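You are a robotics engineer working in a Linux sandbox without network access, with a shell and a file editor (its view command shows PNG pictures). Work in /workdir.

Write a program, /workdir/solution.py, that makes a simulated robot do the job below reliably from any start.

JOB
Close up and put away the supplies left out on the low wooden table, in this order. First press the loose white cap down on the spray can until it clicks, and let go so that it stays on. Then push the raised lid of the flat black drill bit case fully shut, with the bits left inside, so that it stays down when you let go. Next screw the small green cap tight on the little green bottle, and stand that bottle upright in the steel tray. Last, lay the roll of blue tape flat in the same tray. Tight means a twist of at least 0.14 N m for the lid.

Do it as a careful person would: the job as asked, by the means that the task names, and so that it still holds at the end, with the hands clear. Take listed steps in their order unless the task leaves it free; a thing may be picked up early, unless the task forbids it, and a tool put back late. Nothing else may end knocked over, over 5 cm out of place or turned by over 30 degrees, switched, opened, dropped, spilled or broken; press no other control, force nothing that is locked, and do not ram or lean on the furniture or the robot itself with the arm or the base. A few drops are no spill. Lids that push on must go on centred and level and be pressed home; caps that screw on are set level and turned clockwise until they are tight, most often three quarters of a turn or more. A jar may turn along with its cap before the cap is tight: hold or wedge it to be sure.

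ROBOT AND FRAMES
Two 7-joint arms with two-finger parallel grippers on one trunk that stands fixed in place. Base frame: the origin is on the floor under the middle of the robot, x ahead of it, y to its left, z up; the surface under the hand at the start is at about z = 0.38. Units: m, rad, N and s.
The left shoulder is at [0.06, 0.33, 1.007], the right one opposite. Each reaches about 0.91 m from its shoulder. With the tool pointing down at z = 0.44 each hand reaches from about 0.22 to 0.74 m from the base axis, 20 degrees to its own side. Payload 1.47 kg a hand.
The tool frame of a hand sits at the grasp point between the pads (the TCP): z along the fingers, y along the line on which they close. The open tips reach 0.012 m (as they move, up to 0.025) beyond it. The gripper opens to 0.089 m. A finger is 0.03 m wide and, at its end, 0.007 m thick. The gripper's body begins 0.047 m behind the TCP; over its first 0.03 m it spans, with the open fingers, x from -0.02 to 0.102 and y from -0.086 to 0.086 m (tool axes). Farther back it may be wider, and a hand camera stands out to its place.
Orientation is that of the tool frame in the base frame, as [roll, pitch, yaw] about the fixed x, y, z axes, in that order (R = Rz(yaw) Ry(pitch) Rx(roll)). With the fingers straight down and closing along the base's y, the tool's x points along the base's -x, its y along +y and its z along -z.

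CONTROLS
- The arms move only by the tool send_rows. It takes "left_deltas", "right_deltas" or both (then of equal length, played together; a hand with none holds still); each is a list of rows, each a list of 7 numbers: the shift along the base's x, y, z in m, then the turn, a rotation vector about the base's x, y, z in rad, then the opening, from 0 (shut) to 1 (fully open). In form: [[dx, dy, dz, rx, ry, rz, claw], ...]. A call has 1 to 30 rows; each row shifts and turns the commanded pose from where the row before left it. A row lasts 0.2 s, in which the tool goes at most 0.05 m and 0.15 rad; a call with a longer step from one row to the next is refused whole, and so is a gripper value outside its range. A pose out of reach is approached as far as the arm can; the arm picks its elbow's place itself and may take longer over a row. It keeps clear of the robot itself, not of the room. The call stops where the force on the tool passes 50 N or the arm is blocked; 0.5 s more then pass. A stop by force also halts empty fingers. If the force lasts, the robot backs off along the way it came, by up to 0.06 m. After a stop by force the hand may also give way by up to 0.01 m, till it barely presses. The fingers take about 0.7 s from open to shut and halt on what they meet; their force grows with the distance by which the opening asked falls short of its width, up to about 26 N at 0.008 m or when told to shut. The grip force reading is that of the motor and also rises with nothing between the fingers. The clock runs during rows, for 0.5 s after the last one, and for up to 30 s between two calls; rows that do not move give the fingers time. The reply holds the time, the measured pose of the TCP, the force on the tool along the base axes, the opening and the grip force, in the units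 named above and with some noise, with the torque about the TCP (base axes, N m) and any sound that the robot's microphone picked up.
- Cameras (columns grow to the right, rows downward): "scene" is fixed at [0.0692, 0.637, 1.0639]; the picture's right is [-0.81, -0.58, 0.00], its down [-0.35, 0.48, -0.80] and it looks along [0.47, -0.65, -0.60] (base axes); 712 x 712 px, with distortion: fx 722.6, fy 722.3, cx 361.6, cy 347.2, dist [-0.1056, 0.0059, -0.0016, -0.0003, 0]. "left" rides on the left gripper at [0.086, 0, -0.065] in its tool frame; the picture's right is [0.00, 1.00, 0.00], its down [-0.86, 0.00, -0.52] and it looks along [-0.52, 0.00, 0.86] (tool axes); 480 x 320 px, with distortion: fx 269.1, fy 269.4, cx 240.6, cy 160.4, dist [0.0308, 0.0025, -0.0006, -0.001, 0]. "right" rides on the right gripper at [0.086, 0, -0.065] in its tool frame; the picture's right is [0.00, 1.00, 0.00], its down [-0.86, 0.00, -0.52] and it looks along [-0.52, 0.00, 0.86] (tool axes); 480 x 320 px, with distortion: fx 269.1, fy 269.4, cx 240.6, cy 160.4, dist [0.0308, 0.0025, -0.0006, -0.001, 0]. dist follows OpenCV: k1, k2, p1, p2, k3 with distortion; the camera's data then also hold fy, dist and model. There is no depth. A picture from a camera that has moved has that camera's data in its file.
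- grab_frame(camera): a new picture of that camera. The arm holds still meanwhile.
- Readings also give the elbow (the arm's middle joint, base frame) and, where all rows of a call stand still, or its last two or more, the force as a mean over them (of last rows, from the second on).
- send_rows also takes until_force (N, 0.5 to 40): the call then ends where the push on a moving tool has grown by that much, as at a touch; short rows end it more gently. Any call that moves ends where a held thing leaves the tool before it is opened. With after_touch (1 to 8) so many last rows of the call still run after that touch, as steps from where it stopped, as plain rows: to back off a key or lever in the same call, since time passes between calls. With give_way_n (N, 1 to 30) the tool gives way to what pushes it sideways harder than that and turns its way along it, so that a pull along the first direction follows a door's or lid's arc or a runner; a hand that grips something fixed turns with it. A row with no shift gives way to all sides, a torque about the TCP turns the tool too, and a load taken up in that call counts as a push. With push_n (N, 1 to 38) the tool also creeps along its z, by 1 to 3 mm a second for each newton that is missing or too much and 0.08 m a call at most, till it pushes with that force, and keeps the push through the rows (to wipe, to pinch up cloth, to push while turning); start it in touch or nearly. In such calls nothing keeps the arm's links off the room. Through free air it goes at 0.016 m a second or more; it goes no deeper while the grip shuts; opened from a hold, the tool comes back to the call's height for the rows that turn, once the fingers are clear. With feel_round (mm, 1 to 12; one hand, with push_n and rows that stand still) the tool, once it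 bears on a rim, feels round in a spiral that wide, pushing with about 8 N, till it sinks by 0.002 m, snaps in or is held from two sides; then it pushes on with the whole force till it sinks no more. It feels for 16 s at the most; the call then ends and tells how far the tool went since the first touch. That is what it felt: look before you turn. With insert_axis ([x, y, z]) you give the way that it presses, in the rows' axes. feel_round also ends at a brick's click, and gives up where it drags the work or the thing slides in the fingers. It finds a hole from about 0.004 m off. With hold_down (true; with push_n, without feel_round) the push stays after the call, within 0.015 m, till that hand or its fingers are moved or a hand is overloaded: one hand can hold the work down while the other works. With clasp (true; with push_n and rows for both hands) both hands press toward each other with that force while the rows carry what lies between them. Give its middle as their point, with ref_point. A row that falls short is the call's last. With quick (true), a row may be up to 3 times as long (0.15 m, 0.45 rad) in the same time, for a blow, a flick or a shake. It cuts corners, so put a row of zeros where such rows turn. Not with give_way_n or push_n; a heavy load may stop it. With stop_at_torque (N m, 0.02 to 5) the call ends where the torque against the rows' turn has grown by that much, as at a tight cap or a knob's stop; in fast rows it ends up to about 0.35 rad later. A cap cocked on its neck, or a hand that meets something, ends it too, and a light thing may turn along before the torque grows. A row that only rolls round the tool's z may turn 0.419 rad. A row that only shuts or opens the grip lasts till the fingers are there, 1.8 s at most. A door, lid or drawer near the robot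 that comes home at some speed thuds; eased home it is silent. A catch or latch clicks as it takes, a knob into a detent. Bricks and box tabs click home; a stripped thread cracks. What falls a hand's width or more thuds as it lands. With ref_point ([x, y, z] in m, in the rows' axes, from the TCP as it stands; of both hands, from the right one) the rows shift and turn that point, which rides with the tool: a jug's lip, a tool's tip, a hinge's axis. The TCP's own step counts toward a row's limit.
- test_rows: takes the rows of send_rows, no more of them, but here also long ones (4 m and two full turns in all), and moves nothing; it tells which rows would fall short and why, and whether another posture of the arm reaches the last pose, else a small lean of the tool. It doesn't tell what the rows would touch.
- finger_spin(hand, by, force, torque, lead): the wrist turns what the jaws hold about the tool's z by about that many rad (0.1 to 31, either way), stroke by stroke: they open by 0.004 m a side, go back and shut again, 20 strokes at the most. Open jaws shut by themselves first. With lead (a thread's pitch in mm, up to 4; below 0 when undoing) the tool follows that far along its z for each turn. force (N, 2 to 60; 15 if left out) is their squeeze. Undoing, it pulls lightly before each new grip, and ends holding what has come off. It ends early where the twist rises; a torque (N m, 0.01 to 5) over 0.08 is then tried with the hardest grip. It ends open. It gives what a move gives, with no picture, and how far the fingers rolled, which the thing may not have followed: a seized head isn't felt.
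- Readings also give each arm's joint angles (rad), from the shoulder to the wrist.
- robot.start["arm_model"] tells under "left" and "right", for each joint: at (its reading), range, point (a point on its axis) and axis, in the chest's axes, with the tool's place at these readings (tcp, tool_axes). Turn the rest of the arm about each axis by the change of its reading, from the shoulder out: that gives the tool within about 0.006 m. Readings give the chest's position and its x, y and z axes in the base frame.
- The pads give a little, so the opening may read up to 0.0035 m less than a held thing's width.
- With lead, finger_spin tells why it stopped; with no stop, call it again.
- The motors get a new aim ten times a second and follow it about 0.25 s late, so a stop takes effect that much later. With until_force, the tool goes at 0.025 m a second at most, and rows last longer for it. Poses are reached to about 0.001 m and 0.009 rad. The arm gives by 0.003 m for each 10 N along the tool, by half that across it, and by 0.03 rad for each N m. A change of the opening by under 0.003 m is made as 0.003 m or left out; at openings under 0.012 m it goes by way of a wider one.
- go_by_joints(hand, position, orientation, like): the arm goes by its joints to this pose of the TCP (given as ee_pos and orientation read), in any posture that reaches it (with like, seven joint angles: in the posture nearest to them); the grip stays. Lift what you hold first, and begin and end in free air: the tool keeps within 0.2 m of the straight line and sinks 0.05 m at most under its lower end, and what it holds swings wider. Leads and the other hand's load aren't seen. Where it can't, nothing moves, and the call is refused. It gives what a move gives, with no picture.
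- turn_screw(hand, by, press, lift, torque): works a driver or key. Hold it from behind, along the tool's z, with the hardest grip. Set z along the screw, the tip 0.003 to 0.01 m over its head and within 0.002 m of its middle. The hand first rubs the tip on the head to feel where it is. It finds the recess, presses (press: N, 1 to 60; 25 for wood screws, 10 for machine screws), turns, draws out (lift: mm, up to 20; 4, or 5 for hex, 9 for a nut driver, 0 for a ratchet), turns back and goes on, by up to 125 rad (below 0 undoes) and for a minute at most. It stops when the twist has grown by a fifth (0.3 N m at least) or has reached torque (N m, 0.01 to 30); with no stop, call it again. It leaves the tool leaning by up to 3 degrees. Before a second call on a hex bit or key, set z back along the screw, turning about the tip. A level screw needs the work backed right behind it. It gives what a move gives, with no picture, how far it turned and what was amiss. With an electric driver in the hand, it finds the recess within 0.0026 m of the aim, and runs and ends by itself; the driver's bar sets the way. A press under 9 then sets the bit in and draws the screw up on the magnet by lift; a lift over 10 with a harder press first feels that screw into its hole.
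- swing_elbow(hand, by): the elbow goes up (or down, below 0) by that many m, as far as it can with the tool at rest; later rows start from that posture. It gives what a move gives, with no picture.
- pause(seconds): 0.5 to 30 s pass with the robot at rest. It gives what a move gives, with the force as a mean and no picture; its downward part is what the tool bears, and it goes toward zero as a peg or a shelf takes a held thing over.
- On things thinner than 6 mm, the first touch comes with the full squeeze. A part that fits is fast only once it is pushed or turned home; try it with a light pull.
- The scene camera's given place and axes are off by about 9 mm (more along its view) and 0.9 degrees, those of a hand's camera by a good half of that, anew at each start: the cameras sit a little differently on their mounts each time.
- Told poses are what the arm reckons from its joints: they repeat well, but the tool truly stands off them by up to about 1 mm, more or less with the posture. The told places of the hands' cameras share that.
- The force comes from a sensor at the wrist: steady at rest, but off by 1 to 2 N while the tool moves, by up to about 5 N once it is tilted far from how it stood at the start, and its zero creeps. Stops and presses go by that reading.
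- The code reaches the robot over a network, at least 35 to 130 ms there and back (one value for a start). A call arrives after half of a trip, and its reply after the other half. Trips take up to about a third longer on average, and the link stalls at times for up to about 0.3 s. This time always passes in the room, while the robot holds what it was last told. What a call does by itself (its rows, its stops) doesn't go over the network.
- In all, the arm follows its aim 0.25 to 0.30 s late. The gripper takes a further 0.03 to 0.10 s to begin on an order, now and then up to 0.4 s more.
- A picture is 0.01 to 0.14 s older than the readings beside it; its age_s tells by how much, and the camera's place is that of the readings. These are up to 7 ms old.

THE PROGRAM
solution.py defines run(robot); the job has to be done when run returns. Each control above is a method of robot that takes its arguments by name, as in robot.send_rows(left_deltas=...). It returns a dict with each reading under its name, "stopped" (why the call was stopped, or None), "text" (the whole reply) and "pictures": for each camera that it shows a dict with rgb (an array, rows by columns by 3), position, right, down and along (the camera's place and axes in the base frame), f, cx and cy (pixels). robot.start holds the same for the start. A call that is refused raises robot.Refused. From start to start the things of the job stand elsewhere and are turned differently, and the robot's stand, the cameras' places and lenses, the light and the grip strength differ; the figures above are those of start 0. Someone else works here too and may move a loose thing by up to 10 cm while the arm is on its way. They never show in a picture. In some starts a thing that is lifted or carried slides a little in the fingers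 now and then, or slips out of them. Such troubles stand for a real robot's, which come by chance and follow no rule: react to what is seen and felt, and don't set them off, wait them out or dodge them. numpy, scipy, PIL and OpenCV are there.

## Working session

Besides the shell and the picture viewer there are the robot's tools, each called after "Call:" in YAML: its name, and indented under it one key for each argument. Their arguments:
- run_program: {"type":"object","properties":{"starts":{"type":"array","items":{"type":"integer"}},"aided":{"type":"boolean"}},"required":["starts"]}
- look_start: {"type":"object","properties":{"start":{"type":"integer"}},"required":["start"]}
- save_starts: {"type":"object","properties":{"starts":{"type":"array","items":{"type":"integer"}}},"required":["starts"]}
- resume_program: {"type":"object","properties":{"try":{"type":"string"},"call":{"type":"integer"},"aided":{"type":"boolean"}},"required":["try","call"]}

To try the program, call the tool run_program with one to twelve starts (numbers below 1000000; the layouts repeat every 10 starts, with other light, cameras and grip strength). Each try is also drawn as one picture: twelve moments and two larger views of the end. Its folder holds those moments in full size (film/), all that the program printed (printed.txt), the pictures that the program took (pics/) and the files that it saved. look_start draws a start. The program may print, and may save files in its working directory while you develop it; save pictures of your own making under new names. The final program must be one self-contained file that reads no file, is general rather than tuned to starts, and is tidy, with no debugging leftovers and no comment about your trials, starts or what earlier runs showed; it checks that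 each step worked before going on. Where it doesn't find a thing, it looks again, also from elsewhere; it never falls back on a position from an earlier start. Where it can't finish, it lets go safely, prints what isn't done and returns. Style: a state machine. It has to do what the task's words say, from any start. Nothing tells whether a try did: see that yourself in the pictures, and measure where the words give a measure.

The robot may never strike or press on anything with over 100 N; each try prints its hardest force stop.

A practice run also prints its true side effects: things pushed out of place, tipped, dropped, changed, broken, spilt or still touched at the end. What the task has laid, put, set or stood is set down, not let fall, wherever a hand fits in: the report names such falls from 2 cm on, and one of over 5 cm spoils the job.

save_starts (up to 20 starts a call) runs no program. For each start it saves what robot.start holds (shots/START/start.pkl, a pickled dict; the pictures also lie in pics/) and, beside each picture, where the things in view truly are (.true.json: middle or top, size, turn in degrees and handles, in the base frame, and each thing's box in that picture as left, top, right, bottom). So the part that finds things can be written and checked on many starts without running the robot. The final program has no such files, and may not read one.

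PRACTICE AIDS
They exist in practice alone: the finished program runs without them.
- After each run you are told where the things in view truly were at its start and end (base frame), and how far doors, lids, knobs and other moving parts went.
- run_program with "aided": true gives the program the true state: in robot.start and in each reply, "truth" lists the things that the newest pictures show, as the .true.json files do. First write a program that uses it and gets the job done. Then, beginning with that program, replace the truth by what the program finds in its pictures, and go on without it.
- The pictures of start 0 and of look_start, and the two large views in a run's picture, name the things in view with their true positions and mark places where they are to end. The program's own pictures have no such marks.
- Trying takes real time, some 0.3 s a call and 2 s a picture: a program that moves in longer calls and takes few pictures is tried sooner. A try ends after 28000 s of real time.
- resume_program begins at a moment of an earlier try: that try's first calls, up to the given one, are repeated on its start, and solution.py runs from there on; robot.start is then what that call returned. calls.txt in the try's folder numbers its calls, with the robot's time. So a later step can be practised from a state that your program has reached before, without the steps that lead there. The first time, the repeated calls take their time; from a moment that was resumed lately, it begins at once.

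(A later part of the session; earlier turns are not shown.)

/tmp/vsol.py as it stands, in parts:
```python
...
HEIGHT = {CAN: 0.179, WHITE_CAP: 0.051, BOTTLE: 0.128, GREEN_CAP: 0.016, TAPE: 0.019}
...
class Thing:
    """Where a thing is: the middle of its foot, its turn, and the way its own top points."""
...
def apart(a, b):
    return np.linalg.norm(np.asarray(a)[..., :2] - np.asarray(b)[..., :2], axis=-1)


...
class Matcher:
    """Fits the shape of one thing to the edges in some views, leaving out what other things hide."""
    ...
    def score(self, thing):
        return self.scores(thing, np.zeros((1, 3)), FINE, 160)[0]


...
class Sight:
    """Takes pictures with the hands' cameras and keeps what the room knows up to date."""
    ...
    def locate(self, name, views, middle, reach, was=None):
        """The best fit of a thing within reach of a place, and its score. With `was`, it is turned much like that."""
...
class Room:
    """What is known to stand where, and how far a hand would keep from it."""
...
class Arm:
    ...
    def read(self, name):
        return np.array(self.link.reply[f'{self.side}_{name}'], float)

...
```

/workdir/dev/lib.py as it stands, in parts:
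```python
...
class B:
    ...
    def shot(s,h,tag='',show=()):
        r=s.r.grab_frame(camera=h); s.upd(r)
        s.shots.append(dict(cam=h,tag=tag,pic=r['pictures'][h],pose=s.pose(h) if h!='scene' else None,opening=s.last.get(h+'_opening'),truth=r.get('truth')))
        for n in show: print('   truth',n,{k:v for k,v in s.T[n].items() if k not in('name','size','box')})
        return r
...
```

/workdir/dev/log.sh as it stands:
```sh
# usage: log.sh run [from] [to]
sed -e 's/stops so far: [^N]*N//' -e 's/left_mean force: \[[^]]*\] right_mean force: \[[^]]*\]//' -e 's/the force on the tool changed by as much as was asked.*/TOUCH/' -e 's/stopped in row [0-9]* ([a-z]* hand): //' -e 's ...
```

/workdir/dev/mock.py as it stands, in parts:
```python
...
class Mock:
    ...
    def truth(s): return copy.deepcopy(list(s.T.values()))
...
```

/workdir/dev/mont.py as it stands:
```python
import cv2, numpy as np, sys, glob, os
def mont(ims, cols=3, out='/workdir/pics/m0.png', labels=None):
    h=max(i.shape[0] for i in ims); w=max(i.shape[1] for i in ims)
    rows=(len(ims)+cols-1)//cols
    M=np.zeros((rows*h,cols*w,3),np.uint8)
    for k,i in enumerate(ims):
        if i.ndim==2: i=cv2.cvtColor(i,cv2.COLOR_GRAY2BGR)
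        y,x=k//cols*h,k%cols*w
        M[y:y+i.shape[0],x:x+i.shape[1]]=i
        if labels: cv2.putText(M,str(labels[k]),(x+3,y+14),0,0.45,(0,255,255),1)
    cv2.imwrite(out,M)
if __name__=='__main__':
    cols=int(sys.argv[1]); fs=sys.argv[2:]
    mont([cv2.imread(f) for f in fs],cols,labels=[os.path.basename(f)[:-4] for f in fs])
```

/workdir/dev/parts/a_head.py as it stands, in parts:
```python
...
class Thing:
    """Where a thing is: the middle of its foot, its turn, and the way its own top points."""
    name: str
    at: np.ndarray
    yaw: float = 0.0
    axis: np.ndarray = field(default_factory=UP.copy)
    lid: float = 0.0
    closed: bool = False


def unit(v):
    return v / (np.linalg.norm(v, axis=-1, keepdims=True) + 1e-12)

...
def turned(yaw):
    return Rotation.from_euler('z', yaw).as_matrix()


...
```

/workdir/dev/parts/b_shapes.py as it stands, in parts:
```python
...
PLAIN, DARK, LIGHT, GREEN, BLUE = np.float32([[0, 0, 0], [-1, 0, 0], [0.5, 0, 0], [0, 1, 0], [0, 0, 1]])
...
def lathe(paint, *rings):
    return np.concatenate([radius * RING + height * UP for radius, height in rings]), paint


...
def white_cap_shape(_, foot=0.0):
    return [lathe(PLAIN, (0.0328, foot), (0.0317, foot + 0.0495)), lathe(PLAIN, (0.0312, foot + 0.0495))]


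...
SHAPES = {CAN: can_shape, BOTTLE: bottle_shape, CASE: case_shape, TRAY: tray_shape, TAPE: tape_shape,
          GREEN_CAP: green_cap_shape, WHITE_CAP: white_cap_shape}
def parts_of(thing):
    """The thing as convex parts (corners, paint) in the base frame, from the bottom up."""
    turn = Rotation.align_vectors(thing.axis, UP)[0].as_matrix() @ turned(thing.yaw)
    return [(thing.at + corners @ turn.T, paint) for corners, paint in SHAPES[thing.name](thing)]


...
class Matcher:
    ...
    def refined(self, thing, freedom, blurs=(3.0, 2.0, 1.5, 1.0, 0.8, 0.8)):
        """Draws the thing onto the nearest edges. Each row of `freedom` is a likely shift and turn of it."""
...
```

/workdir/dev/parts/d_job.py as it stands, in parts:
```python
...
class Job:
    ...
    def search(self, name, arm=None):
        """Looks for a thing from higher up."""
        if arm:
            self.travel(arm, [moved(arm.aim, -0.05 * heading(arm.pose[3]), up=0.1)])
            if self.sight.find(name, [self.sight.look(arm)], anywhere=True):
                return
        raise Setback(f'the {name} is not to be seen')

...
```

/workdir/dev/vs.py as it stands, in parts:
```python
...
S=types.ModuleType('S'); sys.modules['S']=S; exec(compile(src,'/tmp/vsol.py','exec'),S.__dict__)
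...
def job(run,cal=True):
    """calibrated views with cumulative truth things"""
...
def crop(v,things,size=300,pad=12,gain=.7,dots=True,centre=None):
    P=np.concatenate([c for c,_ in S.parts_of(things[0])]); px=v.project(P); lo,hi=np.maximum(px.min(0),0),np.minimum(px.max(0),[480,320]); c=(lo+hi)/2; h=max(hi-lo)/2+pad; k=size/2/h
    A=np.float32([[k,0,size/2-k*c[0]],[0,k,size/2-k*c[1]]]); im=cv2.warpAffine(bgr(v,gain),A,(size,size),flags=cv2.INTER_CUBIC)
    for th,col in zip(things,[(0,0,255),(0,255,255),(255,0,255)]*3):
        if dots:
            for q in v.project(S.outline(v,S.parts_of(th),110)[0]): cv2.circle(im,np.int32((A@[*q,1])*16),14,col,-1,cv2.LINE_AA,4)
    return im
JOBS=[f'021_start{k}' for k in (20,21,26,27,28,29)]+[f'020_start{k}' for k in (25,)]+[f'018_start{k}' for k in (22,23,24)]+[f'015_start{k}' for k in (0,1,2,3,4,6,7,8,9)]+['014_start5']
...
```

View /workdir/pics/m0.png

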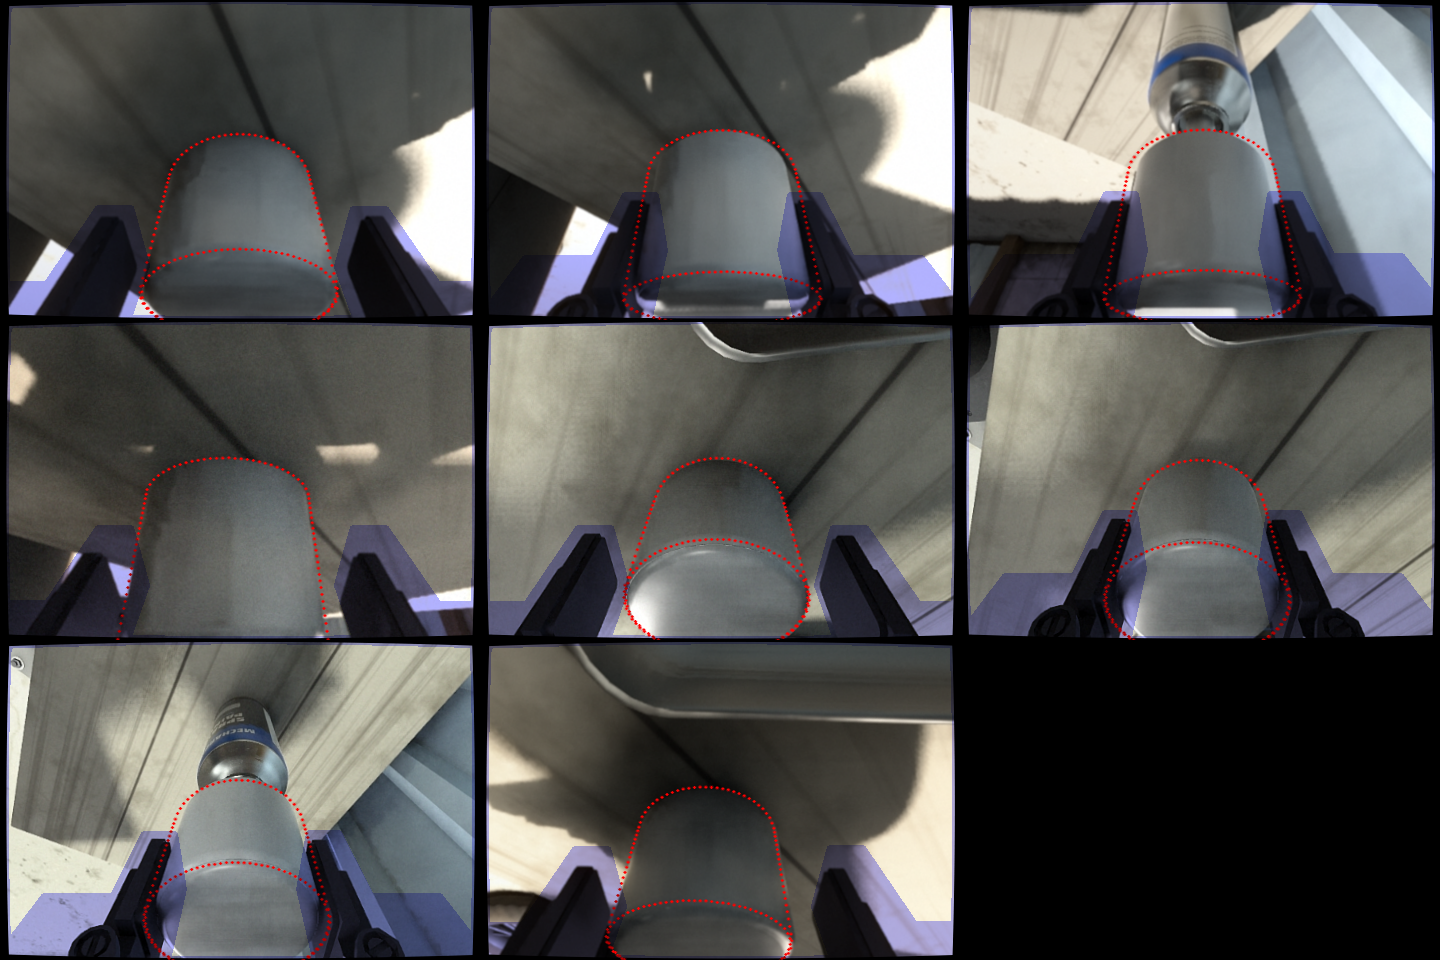

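```bash
cd /workdir/runs; for d in 014_* 015_* 018_* 020_* 021_*; do grep -h "in hand" $d/log.txt | python3 -c "
import sys,re,numpy as np
o=[]
for l in sys.stdin:
    m=re.search(r'in hand (.*) change \[(.*)\] tilt (.*)',l); v=np.array(m[2].split(),float)*1000
    if np.abs(v).max()>1.9 or float(m[3])>1: o.append(f'{m[1]} {v.round(1)} t{m[3]}')
print('$d',' | '.join(o))"; done; sh ../dev/log.sh 023_start2 | grep -n "HELD\|truth" | cut -c1-200
```

```text
014_start5 
015_start0 
015_start1 white cap [-0.4 -2.2  0.7] t0 | bottle [0.6 0.  5.6] t1
015_start2 
015_start3 
015_start4 white cap [ 4.2  0.9 -8.2] t0 | bottle [-0.5  0.4  4.3] t0
015_start6 white cap [ 2.7 -0.2 -3.9] t2 | bottle [-0.9 -0.4  4.2] t1 | bottle [1.  0.7 5.7] t0 | green cap [-0.9  2.7  1.4] t0 | bottle [ 2.1 -0.1 -0.7] t0
015_start7 
015_start8 
015_start9 
018_start20 bottle [ 0.9 -0.9  7.7] t0
018_start22 bottle [0.4 1.4 4.6] t1
018_start23 bottle [-1.  -1.6  4.9] t1
018_start24 
018_start27 bottle [-0.2 -0.1  4.9] t0
018_start28 bottle [-0.8  0.7  4.6] t0
018_start29 white cap [-3.9  0.8  0.6] t1
020_start20 bottle [ 1.  -0.1  4. ] t0 | bottle [-3.5 -0.7  2.5] t4
020_start21 bottle [ 0.9 -1.1  5.2] t2 | bottle [0.4 0.2 0. ] t2
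020_start25 bottle [-0.1 -1.3  4.7] t1 | bottle [-0.  0.  4.] t0 | green cap [-0.7  0.8 -3.9] t0 | tape [-2.4  0.2 -0.5] t0
020_start26 
020_start27 bottle [ 0.1 -0.3  6. ] t1 | green cap [ 2.4 -0.5 -0.5] t0
020_start28 bottle [0.5 0.7 5. ] t1 | bottle [-2.2 -0.1  1.9] t1 | green cap [-1.1  0.4 -0.1] t11 | green cap [ 0.3  0.3 -0.9] t2 | green cap [-0.8 -0.5 -5.2] t11 | green cap [-1.2 -0.  -2.2] t12 | green cap [2.4 0.8 0.3] t0 | green cap [-2.2 -0.3 -0.4] t11 | green cap [2.6 1.  0.6] t1
021_start20 bottle [ 0.9 -0.6  5. ] t1 | tape [-2.2 -0.5  0.1] t0
021_start21 bottle [1.6 0.  5.1] t2 | bottle [-0.   0.2  0.1] t2
021_start26 bottle [-0.3 -0.5  4.4] t1
021_start27 bottle [ 0.4 -0.6  5. ] t0
021_start28 bottle [0.8 0.8 5. ] t2 | bottle [-0.4 -1.2  0.1] t2 | green cap [-1.   0.3 -6.2] t0 | tape [-0.2  0.7  3.9] t0
021_start29 
65:65 HELD white cap firm 0.10 [-0.9  0.5 -0. ] loose 0.23 [ 2.7  0.7 -4.7] lean -0.04 true [-2.  -0.  -0.8] tilt 0
71:71 HELD white cap firm 0.11 [-1.   0.4 -0. ] loose 0.23 [ 7.4  0.  -7. ] lean 0.00 true [-2.   0.5 -1.2] tilt 0
121:121 HELD bottle firm 0.52 [-2.5  0.4 -0. ] loose 0.72 [-0.7  0.3 -4.1] lean 0.01 true [-0.4 -0.2 -5.3] tilt 1
128:128 HELD bottle firm 0.70 [ 0.3  0.6 -0. ] loose 0.70 [ 0.4  0.6 -0.2] lean 0.00 true [ 0.2 -0.  -1.9] tilt 1
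171:171 HELD green cap firm 0.69 [0.5 1.  0. ] loose 0.69 [-0.2  1.   0.5] lean 0.01 true [-0.4 -0.5 -0.1] tilt 0
176:176 HELD green cap firm 0.60 [3.  0.2 0.2] loose 0.66 [-1.   0.   3.6] lean 0.03 true [-0.8 -1.   2.8] tilt 0
260:260 HELD bottle firm 0.65 [-0.5  0.6  0.1] loose 0.66 [-0.6  0.6  1.4] lean -0.01 true [-0.2  0.6 -0.2] tilt 0
266:266 truth green cap [0.448,0.023,0.548] tilt 0
268:268 HELD bottle firm 0.66 [-0.  -0.1  0.1] loose 0.66 [-0.1 -0.2  1. ] lean -0.00 true [ 0.3  0.  -0.1] tilt 0
301:301 HELD tape firm 0.70 [-0.4  0.3 -0.1] loose 0.70 [-0.3  0.3 -0.2] lean -0.00 true [-1.5  0.2 -0.5] tilt 0
309:309 HELD tape firm 0.74 [-0.4  0.3 -0.1] loose 0.74 [-0.1  0.3 -0.4] lean -0.01 true [-1.  -0.4 -1.1] tilt 0grep: 014_start5/log.txt: No such file or directory
```

```bash
cd /workdir/dev; cat > v8.py <<'E'
from vs import *
import sys
name={'w':S.WHITE_CAP,'g':S.GREEN_CAP,'b':S.BOTTLE,'t':S.TAPE}[sys.argv[1]]
ims=[];lab=[]
for run in JOBS:
    V,M,T,wall=job(run)
    hv=[v for v in V if v.shot.get('load')==name and name in v.truth]
    for v in hv[1:2]:
        t=v.truth[name]; th=S.Thing(name,np.array(t['centre'])-S.UP*t['size'][2]/2,closed=name==S.BOTTLE and v.things[name].closed)
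        ims.append(crop(v,[th],330,pad=20)); lab.append(f"{run} o{v.shot['opening']:.4f} t{t['tilt']} s{S.Matcher([v],[],name).score(th):.2f}")
mont(ims[:20],5,labels=lab)
E
python3 v8.py w 2>&1 | head
```

```text
(no output)
```

View /workdir/pics/m0.png

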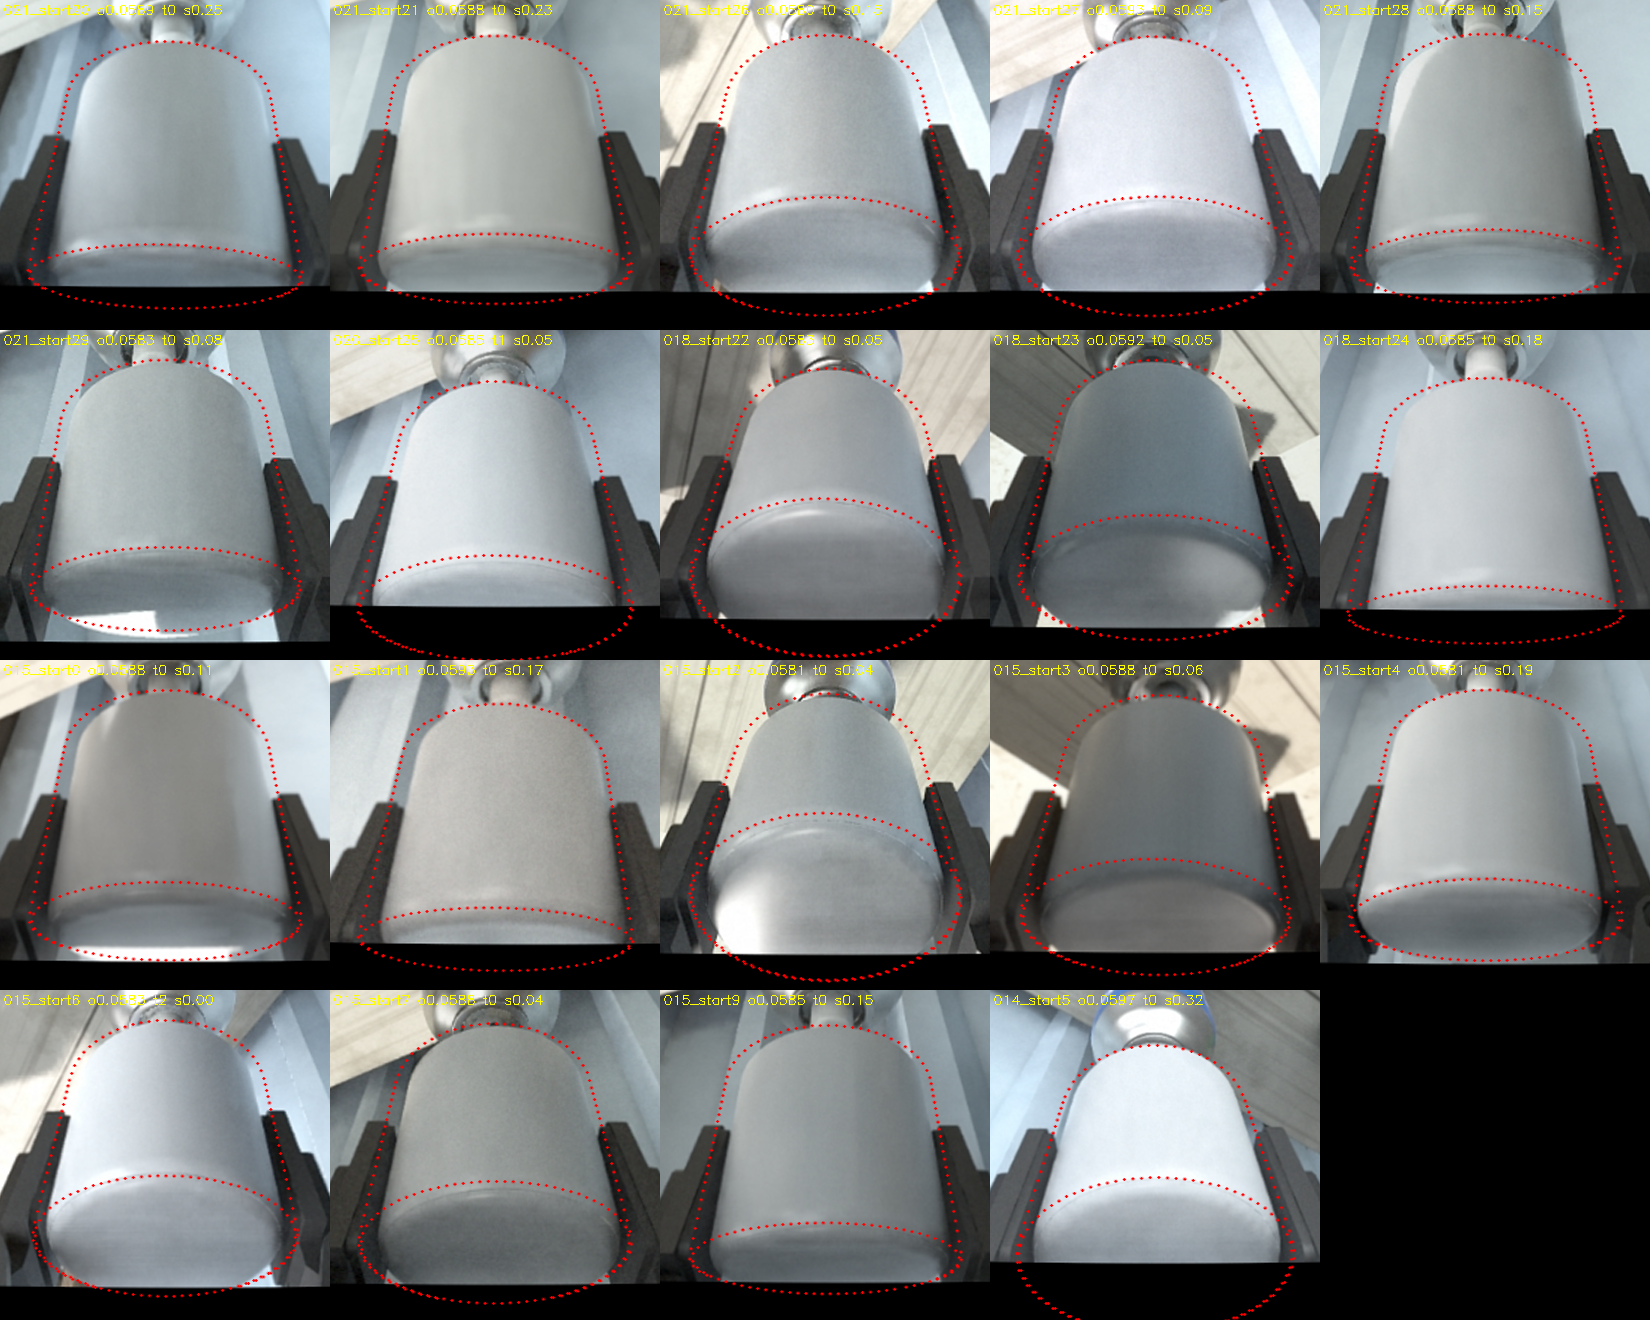

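```bash
cd /workdir/dev; python3 - <<'E'
import re
p='parts/a_head.py'; s=open(p).read()
s=s.replace("""    closed: bool = False


def unit""","""    closed: bool = False
    squeeze: float = 1.0


def unit""")
open(p,'w').write(s)
p='parts/b_shapes.py'; s=open(p).read()
s=s.replace("""@ turned(thing.yaw)
    return [(thing.at""","""@ turned(thing.yaw) * [1, thing.squeeze, 1]
    return [(thing.at""")
open(p,'w').write(s)
E
cat > v9.py <<'E'
from vs import *
from dataclasses import replace
from scipy.optimize import minimize
D=[]
for run in JOBS:
    V,M,T,wall=job(run)
    for v in V:
        if v.shot.get('load')==S.WHITE_CAP and S.WHITE_CAP in v.truth:
            t=v.truth[S.WHITE_CAP]; A=v.shot['pose'][1]; yaw=np.arctan2(-A[0,1],A[1,1])
            if t['tilt']<=1: D.append((v,S.Thing(S.WHITE_CAP,np.array(t['centre'])-S.UP*t['size'][2]/2,yaw=yaw),S.Matcher([v],[],True)))
print(len(D))
def f(sq,sx,rt,ht,r2,h2):
    def shape(c,foot=0):
        return [(q*[sx,1,1],p) for q,p in [S.lathe(S.PLAIN,(0.0328,0),(r2,h2),(rt,ht)),S.lathe(S.PLAIN,(rt,ht))]]
    S.SHAPES[S.WHITE_CAP]=shape
    out=[]
    for v,t,m in D:
        t=replace(t,squeeze=(v.shot['opening']+sq)/0.0656)
        out.append(m.score(m.refined(t,np.pad(np.diag([.0007]*3),((0,0),(0,3))),(1.5,1.0,.8))))
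    return np.mean(out)
for sq in (0,.001,.002,.003,.004): print(sq,[round(f(sq,sx,.0312,.0495,.0317,.0494),3) for sx in (.98,1,1.02,1.04)])
for rt in (.028,.029,.030,.031): print(rt,[round(f(.002,1,rt,ht,.0317,.047),3) for ht in (.049,.050,.051,.052)])
E
python3 v9.py 2>&1 | head -20
```

```text
37
0 [np.float64(0.375), np.float64(0.371), np.float64(0.355), np.float64(0.301)]
0.001 [np.float64(0.351), np.float64(0.352), np.float64(0.324), np.float64(0.267)]
0.002 [np.float64(0.309), np.float64(0.306), np.float64(0.281), np.float64(0.239)]
0.003 [np.float64(0.275), np.float64(0.272), np.float64(0.246), np.float64(0.201)]
0.004 [np.float64(0.25), np.float64(0.241), np.float64(0.223), np.float64(0.174)]
0.028 [np.float64(0.293), np.float64(0.31), np.float64(0.347), np.float64(0.328)]
0.029 [np.float64(0.294), np.float64(0.311), np.float64(0.344), np.float64(0.338)]
0.03 [np.float64(0.306), np.float64(0.311), np.float64(0.323), np.float64(0.327)]
0.031 [np.float64(0.293), np.float64(0.315), np.float64(0.311), np.float64(0.312)]
```

```bash
cd /workdir/dev; sed -i '/^for sq in/,$d' v9.py; cat >> v9.py <<'E'
r=lambda x:float(round(x,3))
for sq in (-.002,-.001,0,.001): print(sq,[r(f(sq,sx,.029,.051,.0317,.047)) for sx in (.97,.98,.99,1,1.01)])
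for rt in (.027,.028,.029,.030): print(rt,[r(f(0,1,rt,ht,.0317,.047)) for ht in (.0505,.051,.0515)])
for r2 in (.031,.0317,.0324): print(r2,[r(f(0,1,.029,.051,r2,h2)) for h2 in (.045,.047,.049)])
E
python3 v9.py 2>&1 | head -20
```

```text
37
-0.002 [0.397, 0.395, 0.391, 0.382, 0.372]
-0.001 [0.41, 0.411, 0.409, 0.404, 0.394]
0 [0.406, 0.409, 0.41, 0.408, 0.398]
0.001 [0.382, 0.387, 0.388, 0.383, 0.375]
0.027 [0.384, 0.38, 0.372]
0.028 [0.393, 0.404, 0.399]
0.029 [0.39, 0.408, 0.41]
0.03 [0.378, 0.388, 0.395]
0.031 [0.405, 0.405, 0.407]
0.0317 [0.407, 0.408, 0.408]
0.0324 [0.406, 0.406, 0.407]
```

```bash
cd /workdir/dev; python3 - <<'E'
p='parts/b_shapes.py'; s=open(p).read()
s=s.replace("""    return [lathe(PLAIN, (0.0328, foot), (0.0317, foot + 0.0495)), lathe(PLAIN, (0.0312, foot + 0.0495))]""",
"""    top = (0.0293, foot + 0.051)
    return [lathe(PLAIN, (0.0328, foot), (0.0317, foot + 0.048), top), lathe(PLAIN, top)]""")
open(p,'w').write(s)
E
cat > v10.py <<'E'
"""local find on close-ups"""
from vs import *
from dataclasses import replace
import collections
rng=np.random.default_rng(0); R=collections.defaultdict(list); S.report=lambda *a:None
bad=[]
for run in JOBS:
    V,M,T,wall=job(run)
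    for k,v in enumerate(V):
        if k<6: continue
        tcp=np.array(v.shot['pose'][0]); held=v.shot.get('load')
        c=[n for n,t in v.things.items() if n!=held and n in v.truth and S.apart(t.at,tcp)<(.075 if n in(S.TRAY,S.CASE) else .03) and not(held==S.BOTTLE and n==S.GREEN_CAP)]
        if held and held in v.truth:
            t=v.truth[held]; A=v.shot['pose'][1]
            v.load=S.Thing(held,np.array(t['centre'])-S.UP*t['size'][2]/2,yaw=np.arctan2(-A[0,1],A[1,1]),closed=held==S.BOTTLE and v.things[held].closed)
        for n in c:
            if len(sys.argv)>1 and sys.argv[1] not in n: continue
            room=S.Room(); room.wall=wall; room.things.update({a:b for a,b in v.things.items() if a!=held}); s=S.Sight(None,room)
            t=v.things[n]; was=replace(t,at=t.at+[*rng.normal(0,.002,2),0])
            th,sc=s.locate(n,[v],was.at,.012,was)
            e=1000*S.apart(th.at,t.at); key=n+(' closed' if t.closed else '')+(' hold '+held if held else '')+(' low' if tcp[2]-t.at[2]-S.HEIGHT.get(n,.02)<.025 else '')
            R[key].append((sc,e,th.closed!=t.closed))
            if e>2.5 or th.closed!=t.closed: bad.append((v,th,t,f'{run} {k} {sc:.2f} {e:.1f} {th.closed}'))
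for k,r in sorted(R.items()):
    r=np.array(r); print(f'{k:34s} n {len(r):3d} score min/10/50 {np.percentile(r[:,0],[0,10,50]).round(2)} err 50/90/max {np.percentile(r[:,1],[50,90,100]).round(1)} wrong state {int(r[:,2].sum())}')
if bad: mont([crop(v,[a,b]) for v,a,b,l in bad[:20]],5,labels=[b[3] for b in bad])
E
time python3 v10.py 2>&1 | head -40
```

```text
bottle                             n  31 score min/10/50 [0.62 0.65 0.71] err 50/90/max [1.  1.6 2.2] wrong state 0
bottle closed                      n  27 score min/10/50 [0.55 0.58 0.63] err 50/90/max [1.  1.6 1.9] wrong state 0
bottle closed low                  n  13 score min/10/50 [0.55 0.61 0.66] err 50/90/max [1.  1.5 2. ] wrong state 0
bottle hold green cap              n  13 score min/10/50 [0.48 0.49 0.58] err 50/90/max [0.6 1.3 1.5] wrong state 0
bottle low                         n  16 score min/10/50 [0.68 0.7  0.74] err 50/90/max [1.  1.5 1.8] wrong state 0
drill bit case                     n  13 score min/10/50 [0.58 0.58 0.6 ] err 50/90/max [0.9 4.  5.6] wrong state 5
drill bit case closed              n  18 score min/10/50 [0.08 0.5  0.73] err 50/90/max [ 1.   3.6 10.1] wrong state 2
drill bit case closed hold bottle  n   2 score min/10/50 [0.68 0.68 0.69] err 50/90/max [0.4 0.5 0.5] wrong state 0
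drill bit case closed hold green cap n   1 score min/10/50 [0.44 0.44 0.44] err 50/90/max [0.5 0.5 0.5] wrong state 0
green cap                          n  13 score min/10/50 [0.71 0.72 0.73] err 50/90/max [0.7 1.3 1.6] wrong state 0
green cap low                      n  13 score min/10/50 [0.65 0.66 0.7 ] err 50/90/max [0.7 1.4 1.6] wrong state 0
spray can closed                   n  39 score min/10/50 [0.45 0.47 0.53] err 50/90/max [0.8 1.5 2. ] wrong state 0
spray can hold white cap           n  19 score min/10/50 [0.51 0.55 0.6 ] err 50/90/max [0.9 1.2 1.4] wrong state 0
tape                               n  30 score min/10/50 [0.62 0.67 0.81] err 50/90/max [0.8 1.5 2.7] wrong state 0
tape low                           n  14 score min/10/50 [0.73 0.75 0.8 ] err 50/90/max [0.7 1.4 1.6] wrong state 0
tray                               n  30 score min/10/50 [0.   0.57 0.65] err 50/90/max [ 1.   1.7 10.5] wrong state 0
tray hold bottle                   n  13 score min/10/50 [0.51 0.56 0.66] err 50/90/max [1.  1.6 2.9] wrong state 0
tray hold tape                     n  13 score min/10/50 [0.   0.54 0.67] err 50/90/max [0.9 2.6 7.9] wrong state 0
white cap                          n  22 score min/10/50 [0.44 0.48 0.53] err 50/90/max [0.9 2.1 2.6] wrong state 0
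white cap low                      n  22 score min/10/50 [0.37 0.38 0.43] err 50/90/max [0.8 1.6 4.7] wrong state 0
real	0m51.927s
user	0m52.087s
sys	0m1.749s
```

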